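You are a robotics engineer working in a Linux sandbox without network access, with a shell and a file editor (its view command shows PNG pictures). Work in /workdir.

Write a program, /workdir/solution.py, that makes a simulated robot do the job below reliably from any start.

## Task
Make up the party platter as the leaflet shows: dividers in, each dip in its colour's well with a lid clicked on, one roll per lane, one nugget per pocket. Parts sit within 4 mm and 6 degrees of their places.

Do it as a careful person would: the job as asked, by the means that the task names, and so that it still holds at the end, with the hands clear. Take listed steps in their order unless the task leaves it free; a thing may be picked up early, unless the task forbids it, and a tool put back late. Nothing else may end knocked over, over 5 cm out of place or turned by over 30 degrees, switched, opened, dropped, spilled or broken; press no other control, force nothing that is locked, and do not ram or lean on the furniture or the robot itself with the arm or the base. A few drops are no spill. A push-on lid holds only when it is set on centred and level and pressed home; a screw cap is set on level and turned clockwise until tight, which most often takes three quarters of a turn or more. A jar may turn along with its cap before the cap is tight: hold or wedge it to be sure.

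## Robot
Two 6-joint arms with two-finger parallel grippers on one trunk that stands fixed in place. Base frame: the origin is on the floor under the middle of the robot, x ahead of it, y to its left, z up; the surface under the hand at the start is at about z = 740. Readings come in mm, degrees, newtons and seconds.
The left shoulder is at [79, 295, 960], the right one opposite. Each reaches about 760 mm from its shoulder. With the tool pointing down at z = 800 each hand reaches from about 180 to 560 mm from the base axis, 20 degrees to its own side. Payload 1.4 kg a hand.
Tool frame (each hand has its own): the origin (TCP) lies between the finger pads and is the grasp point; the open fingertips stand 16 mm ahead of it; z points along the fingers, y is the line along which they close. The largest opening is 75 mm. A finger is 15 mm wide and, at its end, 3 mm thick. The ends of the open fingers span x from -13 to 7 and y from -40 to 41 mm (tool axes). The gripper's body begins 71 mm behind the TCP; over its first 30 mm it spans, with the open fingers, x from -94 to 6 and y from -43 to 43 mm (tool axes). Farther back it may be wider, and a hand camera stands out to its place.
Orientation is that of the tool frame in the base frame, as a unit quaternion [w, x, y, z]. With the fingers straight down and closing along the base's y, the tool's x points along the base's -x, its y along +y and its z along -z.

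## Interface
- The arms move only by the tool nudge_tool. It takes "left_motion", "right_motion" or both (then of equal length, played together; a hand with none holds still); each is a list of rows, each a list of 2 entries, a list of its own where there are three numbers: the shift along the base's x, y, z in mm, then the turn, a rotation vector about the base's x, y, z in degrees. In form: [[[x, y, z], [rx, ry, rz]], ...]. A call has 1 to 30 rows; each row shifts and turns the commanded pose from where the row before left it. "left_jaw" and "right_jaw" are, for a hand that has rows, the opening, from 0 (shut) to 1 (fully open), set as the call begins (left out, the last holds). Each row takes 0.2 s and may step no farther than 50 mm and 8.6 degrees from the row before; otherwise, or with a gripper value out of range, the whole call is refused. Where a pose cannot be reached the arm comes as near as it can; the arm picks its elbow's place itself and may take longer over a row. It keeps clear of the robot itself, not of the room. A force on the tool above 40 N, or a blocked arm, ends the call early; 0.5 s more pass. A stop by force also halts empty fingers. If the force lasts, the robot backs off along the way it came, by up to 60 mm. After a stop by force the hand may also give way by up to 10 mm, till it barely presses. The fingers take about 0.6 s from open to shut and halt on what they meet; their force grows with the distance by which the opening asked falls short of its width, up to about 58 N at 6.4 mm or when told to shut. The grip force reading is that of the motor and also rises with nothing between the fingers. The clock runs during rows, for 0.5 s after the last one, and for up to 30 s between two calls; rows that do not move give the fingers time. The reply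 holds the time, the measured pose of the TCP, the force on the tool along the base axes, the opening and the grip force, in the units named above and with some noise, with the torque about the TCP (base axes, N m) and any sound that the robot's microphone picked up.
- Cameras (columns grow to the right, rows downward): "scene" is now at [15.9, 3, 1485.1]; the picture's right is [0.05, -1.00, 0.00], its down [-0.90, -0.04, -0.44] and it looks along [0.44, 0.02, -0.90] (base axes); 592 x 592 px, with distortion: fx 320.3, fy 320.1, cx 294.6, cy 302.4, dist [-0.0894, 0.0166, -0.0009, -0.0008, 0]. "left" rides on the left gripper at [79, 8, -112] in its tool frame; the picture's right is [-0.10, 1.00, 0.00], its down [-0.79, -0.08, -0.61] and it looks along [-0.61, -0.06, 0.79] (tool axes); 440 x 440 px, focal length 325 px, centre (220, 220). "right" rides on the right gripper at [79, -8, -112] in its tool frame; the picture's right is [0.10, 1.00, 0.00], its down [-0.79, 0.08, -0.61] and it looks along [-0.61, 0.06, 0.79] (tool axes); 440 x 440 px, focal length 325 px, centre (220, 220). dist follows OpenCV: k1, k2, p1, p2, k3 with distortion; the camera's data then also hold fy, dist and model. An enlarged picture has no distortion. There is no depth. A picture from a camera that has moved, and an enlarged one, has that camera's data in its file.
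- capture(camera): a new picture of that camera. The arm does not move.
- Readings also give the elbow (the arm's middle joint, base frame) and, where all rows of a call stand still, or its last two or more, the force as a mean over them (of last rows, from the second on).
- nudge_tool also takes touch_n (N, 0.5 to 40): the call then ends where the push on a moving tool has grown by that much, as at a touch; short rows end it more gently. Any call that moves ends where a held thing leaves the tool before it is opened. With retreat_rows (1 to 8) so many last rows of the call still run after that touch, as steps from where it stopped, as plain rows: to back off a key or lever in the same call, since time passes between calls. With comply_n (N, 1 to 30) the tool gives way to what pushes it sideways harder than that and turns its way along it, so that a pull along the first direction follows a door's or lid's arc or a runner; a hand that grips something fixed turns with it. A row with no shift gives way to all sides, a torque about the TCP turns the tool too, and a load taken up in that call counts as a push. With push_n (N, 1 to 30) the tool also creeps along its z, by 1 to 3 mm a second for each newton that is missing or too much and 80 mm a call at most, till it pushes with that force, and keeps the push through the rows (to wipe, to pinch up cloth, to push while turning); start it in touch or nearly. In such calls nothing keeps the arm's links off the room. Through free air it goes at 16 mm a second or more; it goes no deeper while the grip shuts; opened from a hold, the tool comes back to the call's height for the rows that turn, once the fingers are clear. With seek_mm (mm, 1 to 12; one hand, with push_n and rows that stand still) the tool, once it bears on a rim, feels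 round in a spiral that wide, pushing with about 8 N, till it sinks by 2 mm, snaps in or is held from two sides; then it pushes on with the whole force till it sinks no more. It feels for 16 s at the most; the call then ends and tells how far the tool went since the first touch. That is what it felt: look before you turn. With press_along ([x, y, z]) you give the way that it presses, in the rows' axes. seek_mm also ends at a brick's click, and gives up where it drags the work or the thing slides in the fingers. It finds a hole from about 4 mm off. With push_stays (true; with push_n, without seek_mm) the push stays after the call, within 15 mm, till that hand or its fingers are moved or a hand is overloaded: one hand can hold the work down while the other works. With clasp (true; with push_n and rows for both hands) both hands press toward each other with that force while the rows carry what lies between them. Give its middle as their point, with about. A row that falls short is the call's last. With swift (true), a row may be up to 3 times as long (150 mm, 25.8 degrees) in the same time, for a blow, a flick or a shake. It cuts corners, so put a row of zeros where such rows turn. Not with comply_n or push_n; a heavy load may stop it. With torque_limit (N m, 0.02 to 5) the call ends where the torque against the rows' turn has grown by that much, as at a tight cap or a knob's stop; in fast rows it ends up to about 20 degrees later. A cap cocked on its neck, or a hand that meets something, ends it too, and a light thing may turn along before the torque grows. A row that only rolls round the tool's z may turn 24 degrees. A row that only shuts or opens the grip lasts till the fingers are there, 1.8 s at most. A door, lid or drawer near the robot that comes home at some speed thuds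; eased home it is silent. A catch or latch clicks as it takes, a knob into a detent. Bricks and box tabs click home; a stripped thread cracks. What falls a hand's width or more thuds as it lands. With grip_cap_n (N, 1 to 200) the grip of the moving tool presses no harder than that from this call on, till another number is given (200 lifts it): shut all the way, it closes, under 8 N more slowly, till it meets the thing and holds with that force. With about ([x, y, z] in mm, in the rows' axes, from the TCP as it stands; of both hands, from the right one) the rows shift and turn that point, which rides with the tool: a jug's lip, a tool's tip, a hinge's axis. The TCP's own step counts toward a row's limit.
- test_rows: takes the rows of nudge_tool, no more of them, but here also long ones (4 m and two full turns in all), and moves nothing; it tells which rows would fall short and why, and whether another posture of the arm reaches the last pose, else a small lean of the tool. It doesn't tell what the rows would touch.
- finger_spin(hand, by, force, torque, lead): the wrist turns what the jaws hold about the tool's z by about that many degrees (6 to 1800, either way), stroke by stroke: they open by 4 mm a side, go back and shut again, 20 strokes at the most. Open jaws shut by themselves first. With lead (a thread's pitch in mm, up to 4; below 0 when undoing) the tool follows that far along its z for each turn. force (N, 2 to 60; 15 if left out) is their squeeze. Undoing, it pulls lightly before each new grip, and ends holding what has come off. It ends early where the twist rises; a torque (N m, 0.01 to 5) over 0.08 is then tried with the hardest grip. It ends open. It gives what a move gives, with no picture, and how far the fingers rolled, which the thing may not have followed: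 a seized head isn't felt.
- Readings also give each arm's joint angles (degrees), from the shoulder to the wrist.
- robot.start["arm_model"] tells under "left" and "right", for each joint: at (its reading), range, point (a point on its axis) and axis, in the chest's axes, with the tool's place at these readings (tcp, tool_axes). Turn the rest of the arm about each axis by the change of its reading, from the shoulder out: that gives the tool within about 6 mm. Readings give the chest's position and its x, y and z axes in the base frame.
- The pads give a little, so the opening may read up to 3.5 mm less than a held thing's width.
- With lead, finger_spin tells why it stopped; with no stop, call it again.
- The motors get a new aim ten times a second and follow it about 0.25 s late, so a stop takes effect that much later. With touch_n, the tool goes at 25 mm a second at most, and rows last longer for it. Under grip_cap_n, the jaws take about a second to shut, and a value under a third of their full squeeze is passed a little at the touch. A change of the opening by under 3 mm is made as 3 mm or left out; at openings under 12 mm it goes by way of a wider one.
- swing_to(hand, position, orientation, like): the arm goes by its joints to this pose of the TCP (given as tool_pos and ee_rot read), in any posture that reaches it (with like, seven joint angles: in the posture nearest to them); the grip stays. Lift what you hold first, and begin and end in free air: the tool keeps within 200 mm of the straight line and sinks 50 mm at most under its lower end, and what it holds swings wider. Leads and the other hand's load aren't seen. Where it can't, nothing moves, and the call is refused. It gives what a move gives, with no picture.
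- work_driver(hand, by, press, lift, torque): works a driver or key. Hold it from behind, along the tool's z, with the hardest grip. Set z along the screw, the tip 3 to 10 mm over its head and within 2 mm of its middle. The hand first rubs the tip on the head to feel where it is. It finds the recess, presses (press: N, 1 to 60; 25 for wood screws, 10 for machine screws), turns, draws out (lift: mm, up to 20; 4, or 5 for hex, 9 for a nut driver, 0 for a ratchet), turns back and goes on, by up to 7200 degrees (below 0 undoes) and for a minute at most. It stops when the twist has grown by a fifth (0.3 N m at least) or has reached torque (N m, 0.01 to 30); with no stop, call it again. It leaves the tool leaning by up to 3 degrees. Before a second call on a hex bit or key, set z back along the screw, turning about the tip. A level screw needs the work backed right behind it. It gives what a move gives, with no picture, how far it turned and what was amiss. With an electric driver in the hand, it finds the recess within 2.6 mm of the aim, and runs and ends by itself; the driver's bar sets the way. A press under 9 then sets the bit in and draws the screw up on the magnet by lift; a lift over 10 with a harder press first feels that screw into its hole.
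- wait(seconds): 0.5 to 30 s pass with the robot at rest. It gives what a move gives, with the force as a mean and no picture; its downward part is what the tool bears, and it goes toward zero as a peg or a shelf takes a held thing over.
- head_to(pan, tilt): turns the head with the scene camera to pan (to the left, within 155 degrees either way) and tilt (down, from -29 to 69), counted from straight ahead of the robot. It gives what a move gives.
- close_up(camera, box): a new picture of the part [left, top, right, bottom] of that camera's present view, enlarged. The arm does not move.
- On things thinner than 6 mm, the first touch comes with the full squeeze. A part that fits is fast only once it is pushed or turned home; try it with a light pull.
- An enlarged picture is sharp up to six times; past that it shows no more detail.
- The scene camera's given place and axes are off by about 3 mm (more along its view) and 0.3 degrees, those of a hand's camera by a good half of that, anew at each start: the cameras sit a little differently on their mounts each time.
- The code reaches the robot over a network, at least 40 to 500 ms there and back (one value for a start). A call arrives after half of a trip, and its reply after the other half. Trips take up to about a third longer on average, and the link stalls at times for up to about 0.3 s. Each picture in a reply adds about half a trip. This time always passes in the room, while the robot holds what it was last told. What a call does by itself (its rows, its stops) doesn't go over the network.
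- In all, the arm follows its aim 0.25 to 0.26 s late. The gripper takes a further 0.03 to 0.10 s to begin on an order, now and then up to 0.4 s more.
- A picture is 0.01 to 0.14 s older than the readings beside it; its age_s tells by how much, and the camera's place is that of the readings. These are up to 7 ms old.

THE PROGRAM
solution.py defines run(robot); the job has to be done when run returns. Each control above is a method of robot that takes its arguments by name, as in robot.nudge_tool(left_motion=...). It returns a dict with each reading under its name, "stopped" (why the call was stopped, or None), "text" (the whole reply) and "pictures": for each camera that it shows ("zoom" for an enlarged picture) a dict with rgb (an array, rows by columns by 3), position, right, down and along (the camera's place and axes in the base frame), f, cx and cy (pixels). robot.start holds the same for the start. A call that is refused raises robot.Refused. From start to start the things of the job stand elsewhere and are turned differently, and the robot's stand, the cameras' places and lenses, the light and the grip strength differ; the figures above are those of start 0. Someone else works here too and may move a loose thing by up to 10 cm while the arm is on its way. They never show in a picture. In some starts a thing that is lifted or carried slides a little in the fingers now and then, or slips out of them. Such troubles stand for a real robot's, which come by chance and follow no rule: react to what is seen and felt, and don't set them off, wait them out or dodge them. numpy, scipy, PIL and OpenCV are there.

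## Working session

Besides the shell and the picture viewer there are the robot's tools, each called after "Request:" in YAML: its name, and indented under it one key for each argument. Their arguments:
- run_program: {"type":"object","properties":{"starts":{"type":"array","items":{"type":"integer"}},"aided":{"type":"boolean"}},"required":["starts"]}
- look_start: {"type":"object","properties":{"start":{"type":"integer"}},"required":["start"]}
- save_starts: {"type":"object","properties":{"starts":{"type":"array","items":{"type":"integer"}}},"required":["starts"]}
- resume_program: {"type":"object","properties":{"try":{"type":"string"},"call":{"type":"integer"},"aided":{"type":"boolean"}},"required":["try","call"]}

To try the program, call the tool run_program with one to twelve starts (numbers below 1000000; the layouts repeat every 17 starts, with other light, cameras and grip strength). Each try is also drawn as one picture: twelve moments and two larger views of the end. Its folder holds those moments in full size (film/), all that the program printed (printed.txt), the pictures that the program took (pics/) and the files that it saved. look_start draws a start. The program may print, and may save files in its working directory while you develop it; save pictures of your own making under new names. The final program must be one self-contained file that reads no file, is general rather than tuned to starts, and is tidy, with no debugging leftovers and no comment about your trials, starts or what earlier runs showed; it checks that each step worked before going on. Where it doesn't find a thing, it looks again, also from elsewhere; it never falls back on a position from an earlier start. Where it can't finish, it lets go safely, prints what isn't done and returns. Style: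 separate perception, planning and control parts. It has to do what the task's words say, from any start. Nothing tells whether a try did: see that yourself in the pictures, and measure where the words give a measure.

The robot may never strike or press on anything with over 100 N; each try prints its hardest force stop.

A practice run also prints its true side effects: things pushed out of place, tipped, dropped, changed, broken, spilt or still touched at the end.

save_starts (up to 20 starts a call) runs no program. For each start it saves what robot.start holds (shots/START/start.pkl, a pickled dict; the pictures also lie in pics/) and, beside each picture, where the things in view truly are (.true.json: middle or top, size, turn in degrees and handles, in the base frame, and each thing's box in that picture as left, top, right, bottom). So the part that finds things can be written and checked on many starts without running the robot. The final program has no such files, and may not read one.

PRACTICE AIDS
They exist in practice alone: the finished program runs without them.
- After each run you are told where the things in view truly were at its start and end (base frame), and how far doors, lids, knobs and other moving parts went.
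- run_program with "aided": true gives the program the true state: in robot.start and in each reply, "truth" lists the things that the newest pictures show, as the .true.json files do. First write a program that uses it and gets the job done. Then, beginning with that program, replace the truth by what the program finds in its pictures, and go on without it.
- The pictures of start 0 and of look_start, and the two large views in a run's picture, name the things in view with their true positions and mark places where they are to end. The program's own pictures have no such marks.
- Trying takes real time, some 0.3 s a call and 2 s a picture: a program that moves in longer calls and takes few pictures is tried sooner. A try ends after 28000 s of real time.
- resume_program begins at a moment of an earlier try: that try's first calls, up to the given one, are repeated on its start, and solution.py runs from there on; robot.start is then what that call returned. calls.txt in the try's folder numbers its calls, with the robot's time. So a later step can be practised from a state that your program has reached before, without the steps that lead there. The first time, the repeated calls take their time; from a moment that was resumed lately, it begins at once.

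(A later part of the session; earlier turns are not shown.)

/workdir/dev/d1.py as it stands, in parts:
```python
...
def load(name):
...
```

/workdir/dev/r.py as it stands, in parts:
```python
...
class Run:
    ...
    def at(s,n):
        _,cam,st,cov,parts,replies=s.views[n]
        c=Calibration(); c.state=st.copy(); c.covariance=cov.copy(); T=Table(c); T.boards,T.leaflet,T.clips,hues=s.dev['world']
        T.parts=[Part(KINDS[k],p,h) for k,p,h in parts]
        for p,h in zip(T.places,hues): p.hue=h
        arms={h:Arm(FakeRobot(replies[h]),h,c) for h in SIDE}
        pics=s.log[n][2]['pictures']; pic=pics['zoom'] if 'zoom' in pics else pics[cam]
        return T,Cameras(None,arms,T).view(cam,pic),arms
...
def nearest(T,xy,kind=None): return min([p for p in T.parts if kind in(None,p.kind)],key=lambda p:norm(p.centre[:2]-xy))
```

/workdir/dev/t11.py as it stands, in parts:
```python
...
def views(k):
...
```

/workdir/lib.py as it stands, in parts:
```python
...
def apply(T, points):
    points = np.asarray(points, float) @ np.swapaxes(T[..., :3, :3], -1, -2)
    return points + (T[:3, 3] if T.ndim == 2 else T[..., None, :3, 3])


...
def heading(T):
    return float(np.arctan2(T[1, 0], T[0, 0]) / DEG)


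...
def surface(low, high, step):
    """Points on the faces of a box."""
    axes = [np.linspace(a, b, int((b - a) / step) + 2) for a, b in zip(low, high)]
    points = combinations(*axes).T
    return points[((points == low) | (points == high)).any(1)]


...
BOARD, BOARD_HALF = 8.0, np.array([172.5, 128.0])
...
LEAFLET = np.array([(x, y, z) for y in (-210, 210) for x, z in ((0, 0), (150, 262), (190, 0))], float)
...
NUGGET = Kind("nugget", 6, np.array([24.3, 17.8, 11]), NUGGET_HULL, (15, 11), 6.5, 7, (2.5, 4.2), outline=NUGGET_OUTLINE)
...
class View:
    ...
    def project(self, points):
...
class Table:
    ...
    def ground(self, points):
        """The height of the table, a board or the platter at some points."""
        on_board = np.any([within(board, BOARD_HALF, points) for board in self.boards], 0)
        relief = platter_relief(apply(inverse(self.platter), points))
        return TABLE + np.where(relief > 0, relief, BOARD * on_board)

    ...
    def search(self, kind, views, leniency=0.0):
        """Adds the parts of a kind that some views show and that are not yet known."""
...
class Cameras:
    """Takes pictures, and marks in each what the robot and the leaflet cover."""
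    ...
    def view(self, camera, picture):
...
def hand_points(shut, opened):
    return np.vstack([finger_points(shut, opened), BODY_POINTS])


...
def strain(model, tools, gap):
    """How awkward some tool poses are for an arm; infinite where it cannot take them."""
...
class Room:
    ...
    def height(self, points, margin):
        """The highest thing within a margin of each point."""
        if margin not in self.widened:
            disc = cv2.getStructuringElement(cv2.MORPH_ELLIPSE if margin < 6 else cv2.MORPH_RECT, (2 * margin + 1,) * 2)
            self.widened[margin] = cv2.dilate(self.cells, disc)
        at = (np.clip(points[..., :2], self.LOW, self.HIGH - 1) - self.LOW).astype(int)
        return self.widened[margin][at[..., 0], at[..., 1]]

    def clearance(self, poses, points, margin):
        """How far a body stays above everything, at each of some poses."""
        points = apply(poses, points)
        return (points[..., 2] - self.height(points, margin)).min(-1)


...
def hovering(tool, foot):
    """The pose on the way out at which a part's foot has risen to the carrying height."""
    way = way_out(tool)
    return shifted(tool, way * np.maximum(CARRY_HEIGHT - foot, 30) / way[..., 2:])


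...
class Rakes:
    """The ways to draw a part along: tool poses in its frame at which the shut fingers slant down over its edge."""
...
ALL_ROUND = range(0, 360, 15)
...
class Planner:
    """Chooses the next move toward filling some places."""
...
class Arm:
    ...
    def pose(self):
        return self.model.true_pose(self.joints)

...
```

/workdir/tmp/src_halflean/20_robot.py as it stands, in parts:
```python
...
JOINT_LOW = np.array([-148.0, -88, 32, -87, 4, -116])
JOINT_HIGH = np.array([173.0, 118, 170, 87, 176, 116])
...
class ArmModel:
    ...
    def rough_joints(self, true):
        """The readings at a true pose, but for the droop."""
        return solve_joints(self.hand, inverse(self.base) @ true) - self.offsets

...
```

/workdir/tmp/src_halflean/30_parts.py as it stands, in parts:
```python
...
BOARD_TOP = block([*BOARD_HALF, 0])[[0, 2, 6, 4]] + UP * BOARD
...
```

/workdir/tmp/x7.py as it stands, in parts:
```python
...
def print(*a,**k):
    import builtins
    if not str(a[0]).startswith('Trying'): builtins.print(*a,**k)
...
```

```bash
cd /workdir/dev; cat > y9.py <<'EOF'
from r import *
import time
R=Run('038_start86')
T,v,arms=R.at(751)
p=nearest(T,(753,226)); P=Planner(T)
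room=P.room(p); half=p.kind.half
m=P.models['left']
print(BOARD_HALF, JOINT_LOW, JOINT_HIGH, T.leaflet[:3,3], [c[:3,3] for c in T.clips])
print(T.calibration.state.round(2))
for leans in [(40,),(46,),(51,),(56,),(60,),(64,),(68,),(72,)]:
    rakes=Rakes(NUGGET,ALL_ROUND,leans); pulls=rakes.pulls @ p.pose[:3, :3].T * [1, 1, 0]
    swept = apply(p.pose, surface(-half, half, 10)) + pulls[:, None] * np.linspace(0.25, 1, 4)[:, None, None, None]
    free = room.height(swept, 2).max((0, 2)) < T.ground(p.corners).max() + 2
    tools=p.pose@rakes.tools
    s=strain(m,tools,6); ok=np.isfinite(s)&free
    pts=hand_points(0,0)
    cl=room.clearance(tools[ok],pts,1)
    ab=hovering(tools[ok],740)
    print(leans,'reach',ok.sum(),'clear>1',(cl>1).sum(),'max cl',cl.max(initial=-99).round(1),'hover',np.isfinite(strain(m,ab,6)).sum() if ok.any() else 0)
    if ok.any():
        k=cl.argmax(); W=tools[ok][k]; P_=apply(W,pts); d=P_[:,2]-room.height(P_,1); print('   worst pt',pts[d.argmin()].round(0),P_[d.argmin()].round(0), 'q',m.rough_joints(W[None])[0].round(0),'strain',s[ok][k].round(1))
EOF
python3 y9.py; sed -n 1,200p ../src/20_robot.py
```

```text
[ 172.5  128.0] [-148.0  -88.0   32.0  -87.0    4.0 -116.0] [ 173.0  118.0  170.0   87.0  176.0  116.0] [547.4 -20.0 740.0] [array([ 450.4, -440.4,  767.0]), array([ 443.1, -394.1,  767.0])]
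[ -4.4   0.7   1.2   0.0   0.1  -0.2   0.3   0.2  -0.3  -2.1   2.6  -0.3  -0.3   0.2  -0.9   0.3  -1.0   0.6  -0.2   0.1  -0.1   1.5  -1.3   5.3   0.5  -0.2  -0.3   0.7   0.7  -1.5 408.6 -14.4   0.1]
(40,) reach 12 clear>1 0 max cl -99.0 hover 12
   worst pt [ 10.0 -26.0 -80.0] [ 689.0  191.0  816.0] q [  3.0  84.0  38.0   3.0  82.0  49.0] strain 4.1
(46,) reach 60 clear>1 0 max cl -99.0 hover 48
   worst pt [  10.0  -26.0 -104.0] [ 688.0  193.0  845.0] q [  4.0  85.0  33.0  11.0  92.0  70.0] strain 6.3
(51,) reach 114 clear>1 0 max cl -99.0 hover 102
   worst pt [  74.0    0.0 -105.0] [ 637.0  174.0  801.0] q [  0.0  87.0  34.0   6.0  75.0  62.0] strain 6.0
(56,) reach 198 clear>1 0 max cl -99.0 hover 186
   worst pt [  74.0    9.0 -107.0] [ 622.0  184.0  773.0] q [ -0.0  82.0  52.0 -18.0  72.0  60.0] strain 0.6
(60,) reach 224 clear>1 0 max cl -99.0 hover 200
   worst pt [  74.0    0.0 -105.0] [ 642.0  181.0  808.0] q [-2.0 89.0 35.0 -1.0 69.0 73.0] strain 5.7
(64,) reach 256 clear>1 2 max cl 6.9 hover 230
   worst pt [ 10.0 -52.0 -68.0] [ 709.0  293.0  747.0] q [  -3.0   90.0   33.0    7.0   38.0 -112.0] strain 6.8
(68,) reach 298 clear>1 8 max cl 5.2 hover 248
   worst pt [ 10.0 -52.0 -68.0] [ 705.0  298.0  745.0] q [  -3.0   85.0   48.0   -7.0   38.0 -115.0] strain 2.2
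(72,) reach 348 clear>1 0 max cl -0.9 hover 264
   worst pt [ 10.0 -52.0 -68.0] [ 706.0  297.0  739.0] q [  -4.0   86.0   50.0  -16.0   36.0 -111.0] strain 1.4
# ======================================================================================
# The robot's build
# ======================================================================================

SIDE = {"left": -1, "right": 1}
JOINT_LOW = np.array([-148.0, -88, 32, -87, 4, -116])
JOINT_HIGH = np.array([173.0, 118, 170, 87, 176, 116])
UPPER_ARM, FOREARM, WRIST_LINK = 264.0, np.array([-60.0, 0, 245]), 74.0
WRIST_TO_TCP = np.array([44.0, 0, 166.25])
FULL_GAP = 75.0
FINGER_TIP = 16.0
PAD_GIVE = 1.0
JAW_STEP = 3.0                 # the least by which the opening changes

# A finger as the hand's camera sees it; y counts outward from the pad.
FINGER_OUTLINE = np.array([[5.5, 0.6, 15.6], [8.8, 1.7, 11.3], [8.5, 4.4, -4.6], [8.3, 12.8, -29.7],
                           [9.4, 22, -53], [8.2, 24, -64.8], [-60, 3, -70], [-41.2, 2, -25.2],
                           [-15.5, 0.7, 2.4], [-6.8, 0.8, 14]])
PLATE_LOW, PLATE_HIGH = np.array([-110.0, -430, 796]), np.array([160.0, 430, 857])   # the arms stand on it


def shoulder(hand):
    return np.array([60.0, -300.0 * SIDE[hand], 960.0])


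def pointing(yaw=0.0, tilt=0.0, lean=0.0):
    """Fingers down, tilted away from the camera's side and leaning along the closing line."""
    return rz(yaw) @ rx(lean) @ ry(180 - tilt)


def camera_mount(hand):
    s = -SIDE[hand]
    axes = np.array([[-0.0975 * s, 0.9952, 0], [-0.7872, -0.077 * s, -0.6119], [-0.609, -0.0598 * s, 0.7909]])
    return frame([79, 7.7 * s, -112.5], rot(rotvec(axes.T)))


def chain(hand, q):
    """The joints' origins from the shoulder to the wrist, and the tool's pose."""
    s, q = SIDE[hand], np.moveaxis(q, -1, 0)
    R = rz(s * q[0])
    points = [shoulder(hand) + R @ [20, 0, 0]]
    for angle, link in zip(q[1:4], (UPPER_ARM * UP, FOREARM, WRIST_LINK * UP)):
        R = R @ ry(angle)
        points.append(points[-1] + R @ link)
    R = R @ rx(s * (q[4] - 90)) @ rz(s * q[5])
    return np.array(points), frame(points[-1] + R @ WRIST_TO_TCP, R)


def forward(hand, q):
    return chain(hand, q)[1]


def solve_joints(hand, T):
    """Joint angles for one tool pose or a stack of them; NaN where the arm is too short."""
    s = SIDE[hand]
    R = T[..., :3, :3]
    w = T[..., :3, 3] - R @ WRIST_TO_TCP - shoulder(hand)
    azimuth = np.arctan2(w[..., 1], w[..., 0])
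    c, n = np.cos(azimuth)[..., None], np.sin(azimuth)[..., None]
    ahead, across = c * R[..., 0, :] + n * R[..., 1, :], c * R[..., 1, :] - n * R[..., 0, :]
    pitch = np.arctan2(ahead[..., 2], R[..., 2, 2]) % (2 * np.pi)
    r = np.hypot(w[..., 0], w[..., 1]) - 20 - WRIST_LINK * np.sin(pitch)
    z = w[..., 2] - WRIST_LINK * np.cos(pitch)
    length = norm(FOREARM)
    cosine = (r * r + z * z - UPPER_ARM ** 2 - length ** 2) / (2 * UPPER_ARM * length)
    bend = np.arccos(np.where(abs(cosine) <= 1, cosine, np.nan))
    q2 = np.arctan2(r, z) - np.arctan2(length * np.sin(bend), UPPER_ARM + length * np.cos(bend))
    q3 = bend + np.arctan2(-FOREARM[0], FOREARM[2])
    q5 = np.pi / 2 - s * np.arcsin(np.clip(across[..., 2], -1, 1))
    q6 = s * np.arctan2(across[..., 0], across[..., 1])
    return np.stack([s * azimuth, q2, q3, pitch - q2 - q3, q5, q6], -1) / DEG


def droop(hand, q):
    """How far the hand's weight bends each joint beyond its reading."""
    points, tool = chain(hand, q)
    weight_at = points[-1] + tool[:3, :3] @ [5, 0, 55]
    levers = (weight_at - points[:3]) @ rz(SIDE[hand] * q[0])[:, 0]
    return np.r_[0, levers * [0.0017, -0.0023, 0.0097] + [-0.14, 0.89, -0.17], 0, 0]


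class ArmModel:
    """Links an arm's readings to its true pose, given its twelve errors.

    These are an offset on each joint, a shift of the arm as a whole and a shift of its camera.
    The readings are trimmed so that the joints' offsets do not move the tool straight ahead of
    the shoulder.
    """
    DOUBT = [0.3] * 3 + [2.1] * 3 + [0.7] * 3 + [1.4] * 3

    def __init__(self, hand, errors):
        self.hand, self.offsets = hand, errors[:6]
        ahead = frame(shoulder(hand) + [340, 0, -160], pointing())
        trim = ahead[:3, 3] - forward(hand, solve_joints(hand, ahead) + self.offsets)[:3, 3]
        root = shoulder(hand) + trim + errors[6:9] + [0.1, 0.5 * SIDE[hand], -2.9]
        self.base = frame(root, ry(-1.0)) @ frame(-shoulder(hand))
        self.mount = shifted(camera_mount(hand), errors[9:])

    def true_pose(self, read):
        q = read + self.offsets
        return self.base @ forward(self.hand, q + droop(self.hand, q))

    def rough_pose(self, q):
        return self.base @ forward(self.hand, q + self.offsets)

    def rough_joints(self, true):
        """The readings at a true pose, but for the droop."""
        return solve_joints(self.hand, inverse(self.base) @ true) - self.offsets

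    def joints(self, true):
        q = self.rough_joints(true)
        if np.isnan(q).any():
            return q
        bent = q + self.offsets
        return q - droop(self.hand, bent - droop(self.hand, bent))
```

```bash
cd /workdir/dev; cat > y10.py <<'EOF'
from r import *
R=Run('038_start86')
T,v,arms=R.at(751)
p=nearest(T,(753,226)); P=Planner(T)
room=P.room(p)
print(LEAFLET, T.leaflet)
c=room.cells[:800,260:1260]
im=np.clip((c-740)/60*255,0,255).astype(np.uint8)[::-1,::-1]
cv2.imwrite('/workdir/tmp/a.png',im)
for run in ('027_start35','034_start52'):
    print(Run(run).dev['world'][1][:3].round(2))
EOF
python3 y10.py; ls ../runs/038_start86/film | head -20
```

```text
[[   0.0 -210.0    0.0]
 [ 150.0 -210.0  262.0]
 [ 190.0 -210.0    0.0]
 [   0.0  210.0    0.0]
 [ 150.0  210.0  262.0]
 [ 190.0  210.0    0.0]] [[  1.0  -0.1   0.0 547.4]
 [  0.1   1.0   0.0 -20.0]
 [  0.0   0.0   1.0 740.0]
 [  0.0   0.0   0.0   1.0]]
00_0s.png
01_53s.png
02_92s.png
03_167s.png
04_271s.png
05_426s.png
06_587s.png
07_804s.png
08_994s.png
09_1235s.png
10_1444s.png
11_1761s.pngTraceback (most recent call last):
  File "/workdir/dev/y10.py", line 11, in <module>
    print(Run(run).dev['world'][1][:3].round(2))
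          ~~~^^^^^
  File "/workdir/dev/r.py", line 7, in __init__
    import glob; d=glob.glob('/workdir/runs/%s*'%name)[0]; s.dir=d
                   ~~~~~~~~~~~~~~~~~~~~~~~~~~~~~~~~~~~^^^
IndexError: list index out of range
```

View /workdir/runs/038_start86/film/11_1761s.png

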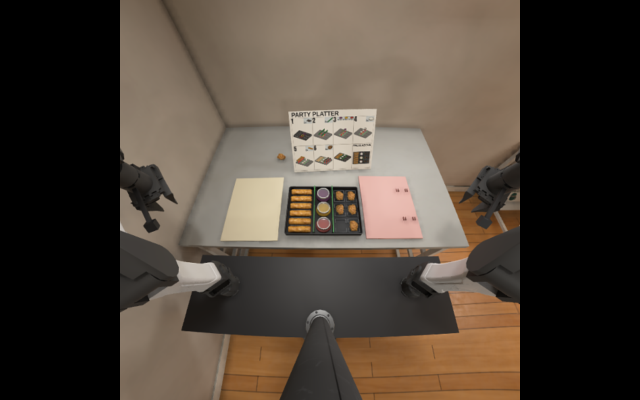

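```bash
cd /workdir; cat src/57_furniture.py; grep -l "nugget(749\|nugget(750" runs/0*/out.txt; ls shots | head -30
```

```text
def edge_strength(view):
    light = np.log(smooth(view.rgb, 0.8) + 10)
    light = np.dstack([light[..., 1], 2 * (light[..., :2] - light[..., 1:])])
    slope = np.sqrt(sum((d ** 2).sum(-1) for d in np.gradient(light, axis=(0, 1))))
    return np.where(view.covered, 0.6, ramp(slope, 0.01, 0.05))


def search_outline(view, corners, middle, reach, step, turns):
    """The pose, within a reach of another, at which a quadrangle lies best on a picture's edges."""
    outline = np.vstack([np.linspace(a, b, 16)[1:-1] for a, b in zip(corners, np.roll(corners, 1, 0))])
    places = ground_grid(middle[:2, 3] - reach, middle[:2, 3] + reach, TABLE, step).reshape(-1, 1, 3)
    turned = middle[:3, :3] @ rz(turns)
    scores = np.array([sample(view.layer(edge_strength), view.project(places + outline @ R.T)).mean(1) for R in turned])
    turn, place = np.unravel_index(scores.argmax(), scores.shape)
    return frame(places[place, 0], turned[turn])


def refine_outline(view, corners, pose):
    return search_outline(view, corners, pose, 14, 1, np.arange(-2, 2.1, 0.5))


def search_furniture(view, platter):
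    """The board on each side of the platter, and the leaflet that leans back behind it."""
    rough = [(corners, search_outline(view, corners, frame(platter[:3, 3] + offset), reach, 5, np.arange(-12, 13, 2)))
             for corners, offset, reach in ((BOARD_TOP, (0, 395, 0), (150, 105)), (BOARD_TOP, (0, -395, 0), (150, 105)),
                                            (LEAFLET[[0, 1, 4, 3]], (245, 0, 0), (135, 200)))]
    *boards, leaflet = (refine_outline(view, *found) for found in rough)
    return boards, leaflet


runs/024_start1/out.txt
runs/025_start1/out.txt
runs/026_start1/out.txt
runs/033_start35/out.txt
runs/034_start52/out.txt
0
1
10
11
12
13
14
15
16
2
3
4
5
6
7
8
9
```

```bash
cd /workdir/dev; cat > y10.py <<'EOF'
from r import *
import glob,json
for run in ('024_start1','025_start1','026_start1','033_start35','034_start52','038_start86'):
    w=Run(run).dev['world']; print(run,w[1][:2,3].round(1),heading(w[1]).round(1),[ (b[:2,3].round(),heading(b).round(1)) for b in w[0]])
t=json.load(open(glob.glob('/workdir/shots/1/pics/*scene.true.json')[0]))
for k in (t if isinstance(t,list) else t.get('things',t)): print(k)
EOF
python3 y10.py; ls ../runs/038_start86/pics | head -5;  sed -n 1,400p ../src/90_job.py
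```

```text
000_left.json
000_left.png
000_right.json
000_right.png
000_scene.json
# ======================================================================================
# The job
# ======================================================================================

class Job:
    ALLOWED = np.array([4.0, 6.0])     # mm and degrees off a place
    TRIES_PER_PLACE = 6

    def __init__(self, robot):
        self.calibration = Calibration()
        self.table = Table(self.calibration)
        self.arms = {hand: Arm(robot, hand, self.calibration) for hand in SIDE}
        self.cameras = Cameras(robot, self.arms, self.table)
        self.hands = Hands(self.arms, self.table, self.cameras)
        self.steps_behind, self.setbacks, self.patience = set(), 0, 30

    # ---- looking

    def find_platter(self):
        """Gives a close view of the platter, after searching the whole table for it if need be."""
        view = self.cameras.platter()
        if self.table.sight(view):
            return view
        old = self.table.platter
        self.calibration.loosen_platter(10, 3, search_platter(self.cameras.overview()))
        self.table.carry_along(old)
        view = self.cameras.platter()
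        if not self.table.sight(view):
            raise Setback("the platter is not to be seen")
        return view

    def survey(self):
        """Brings the knowledge of the table up to date, from the scene camera."""
        table = self.table
        for arm in self.arms.values():
            self.hands.park(arm)
        held = self.hands.load and self.hands.load.move.part
        if held:
            held.pose = self.arms[self.hands.load.move.hand].pose @ self.hands.load.held
        views = [self.find_platter(), *self.cameras.sides()]
        table.forget(table.review(views, [part for part in table.parts if part is not held]))
        for kind in table.missing():
            table.search(kind, views)
        return views

    def search_closely(self, views):
        """Looks for missing parts with the hands' cameras, first where the scene camera sees least."""
        table = self.table
        spots = [(x, board[1, 3] + y) for x in (195, 640, 420) for y in (70, -70) for board in table.boards]
        for x, y in spots + [(x, table.platter[1, 3]) for x in (195, 400)]:
            left = y > table.platter[1, 3]
            if any(kind.food == left for kind in table.missing()) or table.missing() and x == 420:
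                arm = self.arms["left" if left else "right"]
                view = self.hands.look_at(arm, np.array([x, y, TABLE + 15]), 0, -30 if x < 300 else 0)
                views += [view] * bool(view)
                for kind in table.missing():
                    table.search(kind, views[-1:])
        for kind in table.missing():
            table.search(kind, views, leniency=0.3)

    def calibrate(self, arm):
        """Learns an arm's errors from views of the platter; they count only if it stayed in place."""
        for _ in range(3):
            before = copy.deepcopy(vars(self.calibration))
            centre = self.table.platter[:3, 3] + UP * 10
            bearing = np.arctan2(*(centre - shoulder(arm.hand))[1::-1]) / DEG
            views = (self.hands.look_at(arm, centre, bearing + yaw * SIDE[arm.hand], tilt, distance)
                     for yaw, tilt, distance in ((0, 0, 300), (55, 10, 250), (-50, 0, 300), (-10, -20, 300)))
            sights = sum(bool(view) and self.table.sight(view) for view in views)
            self.hands.park(arm)
            if self.table.sight(self.cameras.platter()) and sights >= 3:
                return
            vars(self.calibration).update(before)
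            self.survey()
        raise Setback(f"the {arm.hand} camera does not find the platter")

    def get_ready(self):
        table = self.table
        for arm in self.arms.values():
            arm.follow(np.linspace(arm.joints, PARKED, 12)[1:], 35, FULL_GAP)
        overview = self.cameras.overview()
        self.calibration.loosen_platter(10, 3, search_platter(overview))
        table.read_ring_colours(self.find_platter())
        table.boards, table.leaflet = search_furniture(overview, table.platter)
        for arm in self.arms.values():
            self.calibrate(arm)
        table.boards, table.leaflet = search_furniture(self.cameras.overview(), table.platter)
        table.boards = [refine_outline(view, BOARD_TOP, board) for view, board in zip(self.cameras.sides(), table.boards)]
        self.search_closely(self.survey())
        table.clips = [table.resting(DIVIDER, divider.pose)[0] for divider in table.parts_of(DIVIDER)]

    # ---- doing

    def in_place(self, place, leniency=1.0):
        """Whether a place holds its part: with a good margin at no leniency, just within the allowance at full."""
        part = self.table.occupant(place)
        limits = place.kind.near_enough + leniency * np.maximum(self.ALLOWED - place.kind.near_enough, 0)
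        return bool(part) and self.table.suits(part, place) and all(self.table.miss(part, place) < limits)

    def seated(self, place):
        """Less margin will do after some tries, and once the job has gone on to a later step."""
        leniency = max(ramp(place.tries, 2, 5), 0.7 * (place.kind in self.steps_behind))
        return self.in_place(place, leniency) and not place.balked

    def done(self, place):
        return place.clicked if place.kind is LID else self.seated(place)

    def open_places(self, kind):
        places = self.table.places_of(kind)
        if kind is LID:
            places = [place for place, well in zip(places, self.table.places_of(CUP)) if self.in_place(well)]
        return [place for place in places if not self.done(place) and place.tries < self.TRIES_PER_PLACE]

    def advance(self, places):
        """Does one thing toward filling some places; tells whether there was any."""
        place, planner = places[0], Planner(self.table, self.setbacks)
        if place.kind is LID and self.seated(place):
            lid = self.table.occupant(place)
            place.clicked = self.hands.press(lid, *planner.press(lid))
            place.balked = not place.clicked
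            return True
        move = planner.next_move([place for place in places if not self.seated(place)])
        if move and self.hands.approach(move, 0.2 + 0.2 * ramp(self.setbacks, 2, 6)) and Planner(self.table).still_possible(move):
            self.carry_out(move)
        return bool(move)

    def carry_out(self, move):
        if not move.width:
            self.hands.rake(move)
            self.search_closely(self.survey())
        elif move.place and self.seated(move.place) and not move.part.kind.food:
            move.place.tries += 1
        else:
            self.hands.take(move)
            if move.place:
                move.place.tries += 1
                move.place.balked = False
            self.deliver(move, move.goal)

    def deliver(self, move, goal):
        """Puts the load down; a lid may go home with that already."""
        self.hands.put(goal)
        if move.place and move.part.kind is LID:
            move.place.clicked = self.arms[move.hand].clicked
        self.hands.check_put(move)

    def recover(self, setback):
        print("Trying anew:", setback)
        self.setbacks += 1
        self.hands.check_load()
        views = self.survey()
        if self.hands.load:
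            self.unload(self.hands.load)
        else:
            self.search_closely(views)

    def unload(self, load):
        """Takes a load on to its place if it can still get there, or else back."""
        move = load.move
        goal = move.goal if load.goal is None else self.table.platter @ load.goal
        load.attempts += 1
        self.deliver(move, goal if load.attempts < 3 and Planner(self.table).still_reachable(move, goal) else load.origin)

    def do_step(self, kind):
        """Works on the places of one kind until all are filled, or it runs out of tries or of moves."""
        self.setbacks, setback, idle = 0, None, 0
        for _ in range(6 * kind.count + 8):
            try:
                if setback:
                    self.recover(setback)
                elif not self.open_places(kind):
                    self.survey()
                places, setback = self.open_places(kind), None
                if not places or idle == 3:
                    return
                if not self.advance(places):
                    idle += 1
                    raise Setback(f"no {kind.name} is found that can be put in")
            except Setback as error:
                setback, self.patience = error, self.patience - 1
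                if not self.patience:
                    raise

    def work(self):
        self.get_ready()
        for _ in range(3):
            for kind, _ in LEAFLET_STEPS:
                if self.open_places(kind):
                    self.do_step(kind)
                self.steps_behind.add(kind)

    def report(self):
        undone = [place for place in self.table.places
                  if not (self.done(place) or place.kind is not LID and self.in_place(place))]
        for place in undone:
            print(f"Not done: {place.kind.name} {self.table.places_of(place.kind).index(place) + 1}")
        if not undone:
            print("The platter is made up.")


def run(robot):
    job = Job(robot)
    try:
        job.work()
    except Setback as setback:
        print("Giving up:", setback)
    job.hands.leave()
    job.report()Traceback (most recent call last):
  File "/workdir/dev/y10.py", line 4, in <module>
    w=Run(run).dev['world']; print(run,w[1][:2,3].round(1),heading(w[1]).round(1),[ (b[:2,3].round(),heading(b).round(1)) for b in w[0]])
                                                           ^^^^^^^^^^^^^^^^^^^
AttributeError: 'float' object has no attribute 'round'
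```

```bash
cd /workdir/dev; cat > y10.py <<'EOF'
from r import *
import glob,json
for run in ('024_start1','025_start1','026_start1','033_start35','034_start52','038_start86'):
    w=Run(run).dev['world']; print(run,w[1][:2,3].round(1),round(heading(w[1]),1),[ (b[:2,3].round(),round(heading(b),1)) for b in w[0]])
t=json.load(open(glob.glob('/workdir/shots/1/pics/*scene.true.json')[0]))
for k in (t if isinstance(t,list) else t.get('things',t)): print(str(k)[:200])
EOF
python3 y10.py
```

```text
024_start1 [662.0 -59.8] 3.0 [(array([ 426.0,  326.0]), 2.0), (array([ 444.0, -324.0]), 0.0)]
025_start1 [665.4 -72.1] 5.0 [(array([ 427.0,  318.0]), 1.5), (array([ 444.0, -331.0]), 0.5)]
026_start1 [665.3 -72.3] 5.0 [(array([ 427.0,  318.0]), 1.5), (array([ 444.0, -331.0]), 0.0)]
033_start35 [669.3 -66.0] 4.0 [(array([ 427.0,  317.0]), 1.5), (array([ 445.0, -332.0]), 0.0)]
034_start52 [668.3 -62.6] 4.5 [(array([ 428.0,  317.0]), 1.5), (array([ 446.0, -332.0]), 0.5)]
038_start86 [547.4 -20.0] 3.0 [(array([ 428.0,  318.0]), 1.5), (array([ 447.0, -331.0]), 0.5)]
{'name': 'party platter', 'centre': [409.0, -13.0, 755.0], 'size': [340.0, 250.0, 30.0], 'yaw': -90.0, 'tilt': 0, 'foot_top_z': [740.0, 770.0], 'box': [233, 272, 374, 365]}
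{'name': 'platter divider', 'centre': [445.0, -393.0, 767.0], 'size': [4.0, 240.0, 38.0], 'yaw': -90.0, 'tilt': 0, 'foot_top_z': [748.0, 786.0], 'box': [435, 279, 459, 350]}
{'name': 'platter divider', 'centre': [445.0, -439.0, 767.0], 'size': [4.0, 240.0, 38.0], 'yaw': -90.0, 'tilt': 0, 'foot_top_z': [748.0, 786.0], 'box': [452, 290, 477, 351]}
{'name': 'golden spring roll', 'centre': [294.0, 422.0, 760.0], 'size': [101.0, 29.0, 23.0], 'yaw': 90.0, 'tilt': 2, 'foot_top_z': [747.0, 772.0], 'box': [110, 341, 152, 355]}
{'name': 'golden spring roll', 'centre': [342.0, 377.0, 760.0], 'size': [101.0, 29.0, 23.0], 'yaw': -91.0, 'tilt': 0, 'foot_top_z': [748.0, 771.0], 'box': [133, 326, 173, 338]}
{'name': 'golden spring roll', 'centre': [400.0, 372.0, 760.0], 'size': [101.0, 29.0, 23.0], 'yaw': -88.0, 'tilt': 0, 'foot_top_z': [748.0, 771.0], 'box': [141, 307, 179, 318]}
{'name': 'golden spring roll', 'centre': [458.0, 380.0, 760.0], 'size': [101.0, 29.0, 23.0], 'yaw': -92.0, 'tilt': 0, 'foot_top_z': [748.0, 771.0], 'box': [144, 288, 181, 300]}
{'name': 'golden spring roll', 'centre': [516.0, 375.0, 760.0], 'size': [101.0, 29.0, 23.0], 'yaw': -87.0, 'tilt': 0, 'foot_top_z': [748.0, 771.0], 'box': [161, 271, 187, 281]}
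{'name': 'golden spring roll', 'centre': [594.0, 432.0, 760.0], 'size': [101.0, 29.0, 23.0], 'yaw': 0.0, 'tilt': 2, 'foot_top_z': [747.0, 772.0]}
{'name': 'golden nugget', 'centre': [287.0, 239.0, 759.0], 'size': [49.0, 36.0, 22.0], 'yaw': -84.0, 'tilt': 0, 'foot_top_z': [748.0, 770.0], 'box': [191, 347, 211, 363]}
{'name': 'golden nugget', 'centre': [401.0, 244.0, 759.0], 'size': [49.0, 36.0, 22.0], 'yaw': -124.0, 'tilt': 0, 'foot_top_z': [748.0, 770.0], 'box': [197, 307, 216, 323]}
{'name': 'golden nugget', 'centre': [461.0, 251.0, 759.0], 'size': [49.0, 36.0, 22.0], 'yaw': -86.0, 'tilt': 0, 'foot_top_z': [748.0, 770.0], 'box': [199, 288, 217, 301]}
{'name': 'golden nugget', 'centre': [548.0, 245.0, 759.0], 'size': [49.0, 36.0, 22.0], 'yaw': 143.0, 'tilt': 0, 'foot_top_z': [748.0, 770.0], 'box': [206, 261, 223, 277]}
{'name': 'golden nugget', 'centre': [753.0, 226.0, 751.0], 'size': [49.0, 36.0, 22.0], 'yaw': 60.0, 'tilt': 0, 'foot_top_z': [740.0, 762.0], 'box': [225, 213, 241, 225]}
{'name': 'chilli dip cup', 'centre': [477.0, -246.0, 764.0], 'size': [51.0, 51.0, 32.0], 'yaw': -152.0, 'tilt': 0, 'foot_top_z': [748.0, 780.0], 'box': [386, 284, 401, 304]}
{'name': 'mustard dip cup', 'centre': [563.0, -241.0, 764.0], 'size': [51.0, 51.0, 32.0], 'yaw': 57.0, 'tilt': 0, 'foot_top_z': [748.0, 780.0], 'box': [377, 259, 395, 277]}
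```

```bash
cd /workdir/dev; cat > y11.py <<'EOF'
from r import *
import glob,json,collections,re
by=collections.defaultdict(list)
for d in sorted(glob.glob('/workdir/runs/0[23]*/dev.pkl')):
    s=int(re.search(r'start(\d+)',d).group(1))
    try: w=pickle.load(open(d,'rb'))['world']
    except Exception as e: continue
    if w[1] is None: continue
    by[s%17].append((d.split('/')[3],w[1][:2,3].round(),round(heading(w[1])),[b[:2,3].round() for b in w[0]]))
for l in sorted(by):
    a=np.array([np.r_[x[1],x[2],x[3][0],x[3][1]] for x in by[l]]); m=np.median(a,0)
    print(l,len(a),m,'outliers',[(x[0],(r-m).round()) for x,r in zip(by[l],a) if abs(r-m).max()>20])
EOF
python3 y11.py; grep -l -i "leaflet" ../shots/*/pics/*.true.json | head -3; cat ../src/65_cameras.py; grep -n "LEAFLET\b" ../src/*.py
```

```text
class Cameras:
    """Takes pictures, and marks in each what the robot and the leaflet cover."""

    def __init__(self, robot, arms, table):
        self.robot, self.arms, self.table = robot, arms, table
        self.whole_scene = None

    def view(self, camera, picture):
        view = View(picture, self.table.calibration.camera(camera, stated_pose(picture)), camera)
        for arm in self.arms.values():
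            if arm.hand == camera:
                view.cover_hand(view.pose @ inverse(arm.model.mount), arm.gap)
            else:
                view.cover_arm(arm.hand, arm.joints + arm.model.offsets)
        view.cover(view.covered, box(PLATE_LOW, PLATE_HIGH), 3)
        view.covered_by_robot = view.covered.copy()
        if self.table.leaflet is not None:
            view.cover(view.covered, apply(self.table.leaflet, LEAFLET), 4)
        return view

    def capture(self, camera):
        return self.view(camera, self.robot.capture(camera=camera)["pictures"][camera])

    def overview(self):
        self.whole_scene = self.capture("scene")
        return self.whole_scene

    def close_up(self, points):
        uv = self.whole_scene.project(points)
        size = np.array(self.whole_scene.covered.shape[::-1]) - 1
        half = min(np.ptp(uv, axis=0).max(), size.min()) / 2
        middle = np.clip((uv.min(0) + uv.max(0)) / 2, half, size - half)
        reply = self.robot.close_up(camera="scene", box=[int(v) for v in (*(middle - half), *(middle + half))])
        return self.view("scene", reply["pictures"]["zoom"])

    def platter(self):
        return self.close_up(apply(self.table.platter, box((-135, -180, 15), (135, 180, 15))))

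    def sides(self):
        y = self.table.platter[1, 3]
        return [self.close_up(box((160, y + side * 150, TABLE), (far, y + side * 560, TABLE)))
                for side, far in ((1, 820), (-1, 700))]


../src/30_parts.py:8:LEAFLET = np.array([(x, y, z) for y in (-210, 210) for x, z in ((0, 0), (150, 262), (190, 0))], float)
../src/57_furniture.py:26:                                            (LEAFLET[[0, 1, 4, 3]], (245, 0, 0), (135, 200)))]
../src/65_cameras.py:18:            view.cover(view.covered, apply(self.table.leaflet, LEAFLET), 4)
../src/70_room.py:68:        self.add_relief(table.leaflet, LEAFLET, lambda points: np.interp(points[..., 0], *LEAFLET[:3, ::2].T, 0, 0)
../src/70_room.py:69:                        * (abs(points[..., 1]) < LEAFLET[:, 1].max()))Traceback (most recent call last):
  File "/workdir/dev/y11.py", line 5, in <module>
    s=int(re.search(r'start(\d+)',d).group(1))
          ^^^^^^^^^^^^^^^^^^^^^^^^^^^^^^^^
AttributeError: 'NoneType' object has no attribute 'group'
```

```bash
cd /workdir/dev; sed -i "s#runs/0\[23\]\*/dev.pkl#runs/0[23]*_start*/dev.pkl#" y11.py; python3 y11.py
```

```text
Traceback (most recent call last):
  File "/workdir/dev/y11.py", line 5, in <module>
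    s=int(re.search(r'start(\d+)',d).group(1))
          ^^^^^^^^^^^^^^^^^^^^^^^^^^^^^^^^
AttributeError: 'NoneType' object has no attribute 'group'
```

```bash
cd /workdir/dev; ls ../runs | grep -v "_start[0-9]" | head; python3 - <<'EOF'
s=open('y11.py').read().replace("    s=int(","    if not re.search(r'start(\\d+)',d): continue\n    s=int(")
open('y11.py','w').write(s)
EOF
python3 y11.py
```

```text
025_startb
025_startg
026_starta
026_startc
026_startd
026_starte
026_startf
026_startg
0 7 [ 550.0  -22.0   -2.0  343.0  296.0  345.0 -332.0] outliers [('035_start68', array([-60.0,   8.0,   4.0,   1.0,  -1.0,   0.0,   0.0]))]
1 7 [ 665.0  -65.0    4.0  427.0  318.0  445.0 -331.0] outliers [('038_start86', array([-118.0,   45.0,   -1.0,    1.0,    0.0,    2.0,    0.0]))]
2 6 [ 563.0   38.0    4.0  347.0  346.0  350.0 -282.0] outliers [('027_start19', array([-93.0,  32.0,  -7.0,  -3.0,   0.0,  14.0,   2.0])), ('038_start87', array([-81.0,  30.0,  -4.0,   1.0,   0.0,   0.0,   0.0]))]
3 4 [ 552.5  -87.0   -1.5  344.0  247.0  330.5 -400.0] outliers [('035_start71', array([-68.0,  30.0,  -4.0,   1.0,   0.0,  -0.0,   0.0]))]
4 4 [ 555.0   90.5   -5.5  335.0  386.0  339.0 -314.5] outliers []
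5 6 [ 532.5   38.5    0.0  331.0  376.0  346.5 -280.0] outliers [('025_start5', array([-72.0,  66.0,  -2.0,   0.0,   0.0,   0.0,   0.0])), ('026_start5', array([-64.0,  62.0,   0.0,  -1.0,  -1.0,   0.0,  -1.0]))]
6 4 [ 556.0   -4.0    4.0  327.5  370.0  334.0 -301.0] outliers [('038_start91', array([ -1.0,   2.0,   0.0,  -0.0,   0.0, -78.0,  -6.0]))]
7 6 [ 651.0  -53.0    2.0  437.0  284.0  447.0 -381.0] outliers []
8 17 [ 576.0   37.0    0.0  393.0  346.0  394.0 -281.0] outliers [('026_start8', array([-51.0,  23.0,  -6.0,   0.0,   0.0,   0.0,   0.0])), ('035_start76', array([-62.0,  32.0,  -2.0,  -1.0,   1.0,   0.0,   1.0])), ('036_start25', array([-48.0,  31.0,  -4.0,   0.0,   0.0,   2.0,  -1.0])), ('036_start8', array([-36.0,  25.0,  -2.0,   0.0,   0.0,   0.0,   0.0])), ('037_start25', array([-48.0,  31.0,  -4.0,   0.0,   0.0,   2.0,  -1.0])), ('037_start76', array([-32.0,   1.0,   0.0,  -1.0,   1.0,   0.0,   1.0])), ('037_start8', array([-51.0,  23.0,  -6.0,   0.0,   0.0,   0.0,   0.0]))]
9 5 [ 601.0  -38.0   -1.0  390.0  297.0  389.0 -343.0] outliers [('025_start9', array([-86.0,  26.0,  -3.0,   0.0,   0.0,   0.0,   0.0]))]
10 5 [ 659.0   37.0   -1.0  440.0  347.0  433.0 -291.0] outliers []
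11 3 [ 617.0   43.0    0.0  386.0  316.0  396.0 -341.0] outliers []
12 1 [ 603.0  -50.0    6.0  376.0  297.0  392.0 -347.0] outliers []
13 2 [ 609.5   80.5   -2.5  378.5  361.0  394.5 -299.5] outliers []
14 2 [ 553.5  115.5   -2.5  337.5  442.0  345.5 -230.0] outliers []
15 2 [ 650.0  -88.0    1.5  441.5  246.0  426.5 -398.5] outliers []
16 2 [ 550.0    7.0    0.0  332.5  365.0  326.5 -294.0] outliers []
```

```bash
cd /workdir/dev; cat > f1.py <<'EOF'
from r import *
import glob,json,re,os
# gather overview pictures (the ones used for furniture) into a small pickle
out={}
for d in sorted(glob.glob('/workdir/runs/0[23]*_start*/dev.pkl')):
    m=re.search(r'start(\d+)',d)
    if not m: continue
    name=d.split('/')[3]
    try: R=Run(name) if len(glob.glob('/workdir/runs/%s*'%name))==1 else None
    except Exception as e: print(name,e); continue
    if R is None:
        R=Run.__new__(Run); R.dir=os.path.dirname(d); R.log=pickle.load(open(R.dir+'/log.pkl','rb')); R.dev=pickle.load(open(d,'rb')); R.views={v[0]:v for v in R.dev['views']}
    ns=[n for n in sorted(R.views) if n<45 and R.log[n][0]=='capture' and R.views[n][1]=='scene']
    if len(ns)<2: print(name,ns); continue
    items=[]
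    for n in ns[:2]:
        T,v,arms=R.at(n); T.leaflet=None
        v=Cameras(None,arms,T).view('scene',R.log[n][2]['pictures']['scene'])
        sides=[]
        items.append((v,))
    T,_,arms=R.at(max(k for k in R.views if k<=ns[1]+3))
    sides=[R.at(k)[1] for k in (ns[1]+1,ns[1]+2)]
    out[name]=dict(start=int(m.group(1)),first=items[0][0],second=items[1][0],platter=T.platter,world=R.dev['world'],sides=sides)
pickle.dump(out,open('/workdir/tmp/furn.pkl','wb'))
print(len(out))
EOF
timeout 570 python3 f1.py; ls -la ../tmp/furn.pkl; sed -n 1,140p ../src/40_views.py
```

```text
023_start7 [3]
024_start0 [3]
024_start1 [3]
024_start3 [3]
024_start4 [3]
78
-rw-r--r-- 1 agent agent 1531121036 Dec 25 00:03 ../tmp/furn.pkl
# ======================================================================================
# Perception: pictures and edge fitting
# ======================================================================================

def stated_pose(picture):
    axes = np.column_stack([picture[k] for k in ("right", "down", "along")])
    return frame(picture["position"], rot(rotvec(axes)))


def sample(image, uv):
    uv = (uv - 0.5).astype(np.float32)
    return cv2.remap(image, uv[..., 0], uv[..., 1], cv2.INTER_LINEAR, borderMode=cv2.BORDER_REPLICATE)


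def fill(mask, uv, value=1):
    cv2.fillPoly(mask, [np.round((np.clip(uv, -1e5, 1e5) - 0.5) * 4).astype(np.int32)], value, shift=2)


class View:
    """A picture, where its camera stood, and which of its pixels the robot and the leaflet cover."""

    def __init__(self, picture, pose, camera):
        self.camera, self.pose, self.stated = camera, pose, stated_pose(picture)
        self.rgb = np.asarray(picture["rgb"])[..., :3].astype(np.float32)
        self.focal = np.array([picture["f"], picture.get("fy", picture["f"])])
        self.centre = np.array([picture["cx"], picture["cy"]])
        self.distortion = picture.get("dist")
        self.covered = self.covered_by_robot = np.zeros(self.rgb.shape[:2], np.uint8)
        self.layers = {}

    @property
    def eye(self):
        return self.pose[:3, 3]

    def local(self, points):
        return (np.asarray(points, float) - self.eye) @ self.pose[:3, :3]

    def project(self, points):
        X = self.local(points)
        xy = X[..., :2] / np.maximum(X[..., 2:], 1.0)
        if self.distortion is not None:
            k1, k2, p1, p2 = self.distortion[:4]
            x, y = xy[..., 0], xy[..., 1]
            r = x * x + y * y
            g = 1 + k1 * r + k2 * r * r
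            xy = np.stack([x * g + 2 * p1 * x * y + p2 * (r + 2 * x * x),
                           y * g + p1 * (r + 2 * y * y) + 2 * p2 * x * y], -1)
        return xy * self.focal + self.centre

    def scale(self, point):
        """Pixels per mm at a point."""
        return self.focal[0] / max(self.local(point)[2], 1.0)

    def clear(self, uv, covered=None):
        """Which pixels lie inside the picture and are not covered."""
        covered = self.covered if covered is None else covered
        size = np.array(covered.shape[::-1])
        at = np.clip(uv, 0, size - 1).astype(int)
        return ((uv > 2) & (uv < size - 2)).all(-1) & (covered[at[..., 1], at[..., 0]] == 0)

    def layer(self, make):
        if make not in self.layers:
            self.layers[make] = make(self).astype(np.float32)
        return self.layers[make]

    def cover(self, mask, points, margin=1.0):
        """Marks in a mask what a convex body hides."""
        near, depth = 20.0, self.local(points)[:, 2:]
        ahead = depth[:, 0] > near
        if ahead.any():
            a, b, da, db = points[ahead, None], points[None, ~ahead], depth[ahead, None], depth[None, ~ahead]
            points = np.vstack([points[ahead], (a + (b - a) * (da - near) / (da - db)).reshape(-1, 3)])
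            hull = cv2.convexHull(np.clip(self.project(points), -1e4, 1e4).astype(np.float32))[:, 0]
            fill(mask, hull)
            width = int(np.clip(2 * margin * self.scale(points.mean(0)), 1, 60))
            cv2.polylines(mask, [hull.astype(np.int32)], True, 1, width)

    def cover_hand(self, tool, gap):
        for side in (-1, 1):
            finger = (FINGER_OUTLINE + [0, gap / 2, 0]) * [1, side, 1]
            fill(self.covered, self.project(apply(tool, finger)))
        body = [(6, -70, -66), (6, 70, -66), (20, 70, -110), (20, -70, -110)]
        fill(self.covered, self.project(apply(tool, body)))
        self.covered = cv2.dilate(self.covered, np.ones((7, 7)))

    def cover_arm(self, hand, q):
        points, tool = chain(hand, q)
        points = np.vstack([shoulder(hand) - UP * 60, points])
        for link, radius in zip(zip(points, points[1:]), (42, 42, 42, 48)):
            self.cover(self.covered, np.vstack([end + block([radius] * 3) for end in link]))
        for low, high in (((-94, -62, -170), (10, 62, -50)), ((-45, -52, -50), (10, 52, 16)),
                          ((0, -22, -145), (105, 22, -110))):
            self.cover(self.covered, apply(tool, box(low, high)))

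    def flatten(self, image, grid, covered=None):
        """The image as it would look from straight above, and where that is known."""
        uv = self.project(grid)
        seen = self.clear(uv, covered) & (self.local(grid)[..., 2] > 20)
        return sample(image, uv), seen


def ground_grid(low, high, z, step):
    x, y = np.meshgrid(np.arange(low[0], high[0], step), np.arange(low[1], high[1], step), indexing="ij")
    return np.stack([x, y, np.full_like(x, z, dtype=float)], -1)


def smooth(image, sigma):
    return cv2.GaussianBlur(image.astype(np.float32), (0, 0), sigma)


def outside_box(points, half, rounding=0.0):
    """The distance from the outline of a rounded rectangle, below zero inside."""
    d = abs(points[..., :2]) - half[:2] + rounding
    return np.linalg.norm(np.maximum(d, 0), axis=-1) + np.minimum(d.max(-1), 0) - rounding


def search_shape(view, image, grid, bands, size, yaws, count=1, apart=0, covered=None):
    """Slides a shape over a top view of the image; gives the best places as (score, pose).

    bands(points) tells which points lie in the shape's bright band and which in its dark one.
    """
    top, seen = view.flatten(image, grid, covered)
    step = grid[1, 0, 0] - grid[0, 0, 0]
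    y, x, width, length = cv2.boundingRect(seen.astype(np.uint8))
    if not width:
        return []
    top, seen, grid = (a[x:x + length, y:y + width].astype(np.float32) for a in (top, seen, grid))
    size = np.ceil(size / step) * step
    around = ground_grid((-size, -size), (size + 0.1, size + 0.1), 0, step)

    def mean(band):
        kernel = (band / band.sum()).astype(np.float32)
        total, share = (cv2.filter2D(a, -1, kernel, borderType=cv2.BORDER_CONSTANT) for a in (top * seen, seen))
        return total / np.maximum(share, 0.05), share

    scores = []
    for yaw in yaws:
        (bright, share), (dark, dark_share) = map(mean, bands(around @ rz(yaw)))
        scores.append((bright - dark) * ramp(np.minimum(share, dark_share + 0.2), 0.4, 0.9) ** 0.5)
    score, turn, found = np.max(scores, 0), np.argmax(scores, 0), []
```

```bash
cd /workdir/dev; cat > f2.py <<'EOF'
from r import *
D=pickle.load(open('/workdir/tmp/furn.pkl','rb'))
for d in D.values():
    for v in (d['first'],d['second'],*d['sides']): v.rgb=v.rgb.astype(np.uint8); v.layers={}
pickle.dump(D,open('/workdir/tmp/furn.pkl','wb'))
ims=[]
for name in ('038_start86','034_start52','038_start87','035_start68','026_start8','025_start5','038_start91','035_start71','025_start9'):
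    d=D[name]; v=d['second']; im=cv2.resize(v.rgb,None,fx=1.5,fy=1.5,interpolation=cv2.INTER_CUBIC)
    for pts in [apply(d['world'][1],LEAFLET[[0,1,4,3]])]+[apply(b,BOARD_TOP) for b in d['world'][0]]:
        cv2.polylines(im,[(v.project(pts)*1.5).astype(np.int32)],True,(255,0,0),1)
    im=im[150:620,110:780].copy(); cv2.putText(im,name,(5,15),0,.5,(255,255,0)); ims.append(cv2.resize(im,(600,420)))
cv2.imwrite('/workdir/tmp/a.png',np.vstack([np.hstack(ims[i:i+3]) for i in (0,3,6)])[...,::-1])
EOF
python3 f2.py; grep -n "BOARD" ../src/30_parts.py
```

```text
6:BOARD, BOARD_HALF = 8.0, np.array([172.5, 128.0])
7:BOARD_TOP = block([*BOARD_HALF, 0])[[0, 2, 6, 4]] + UP * BOARD
```

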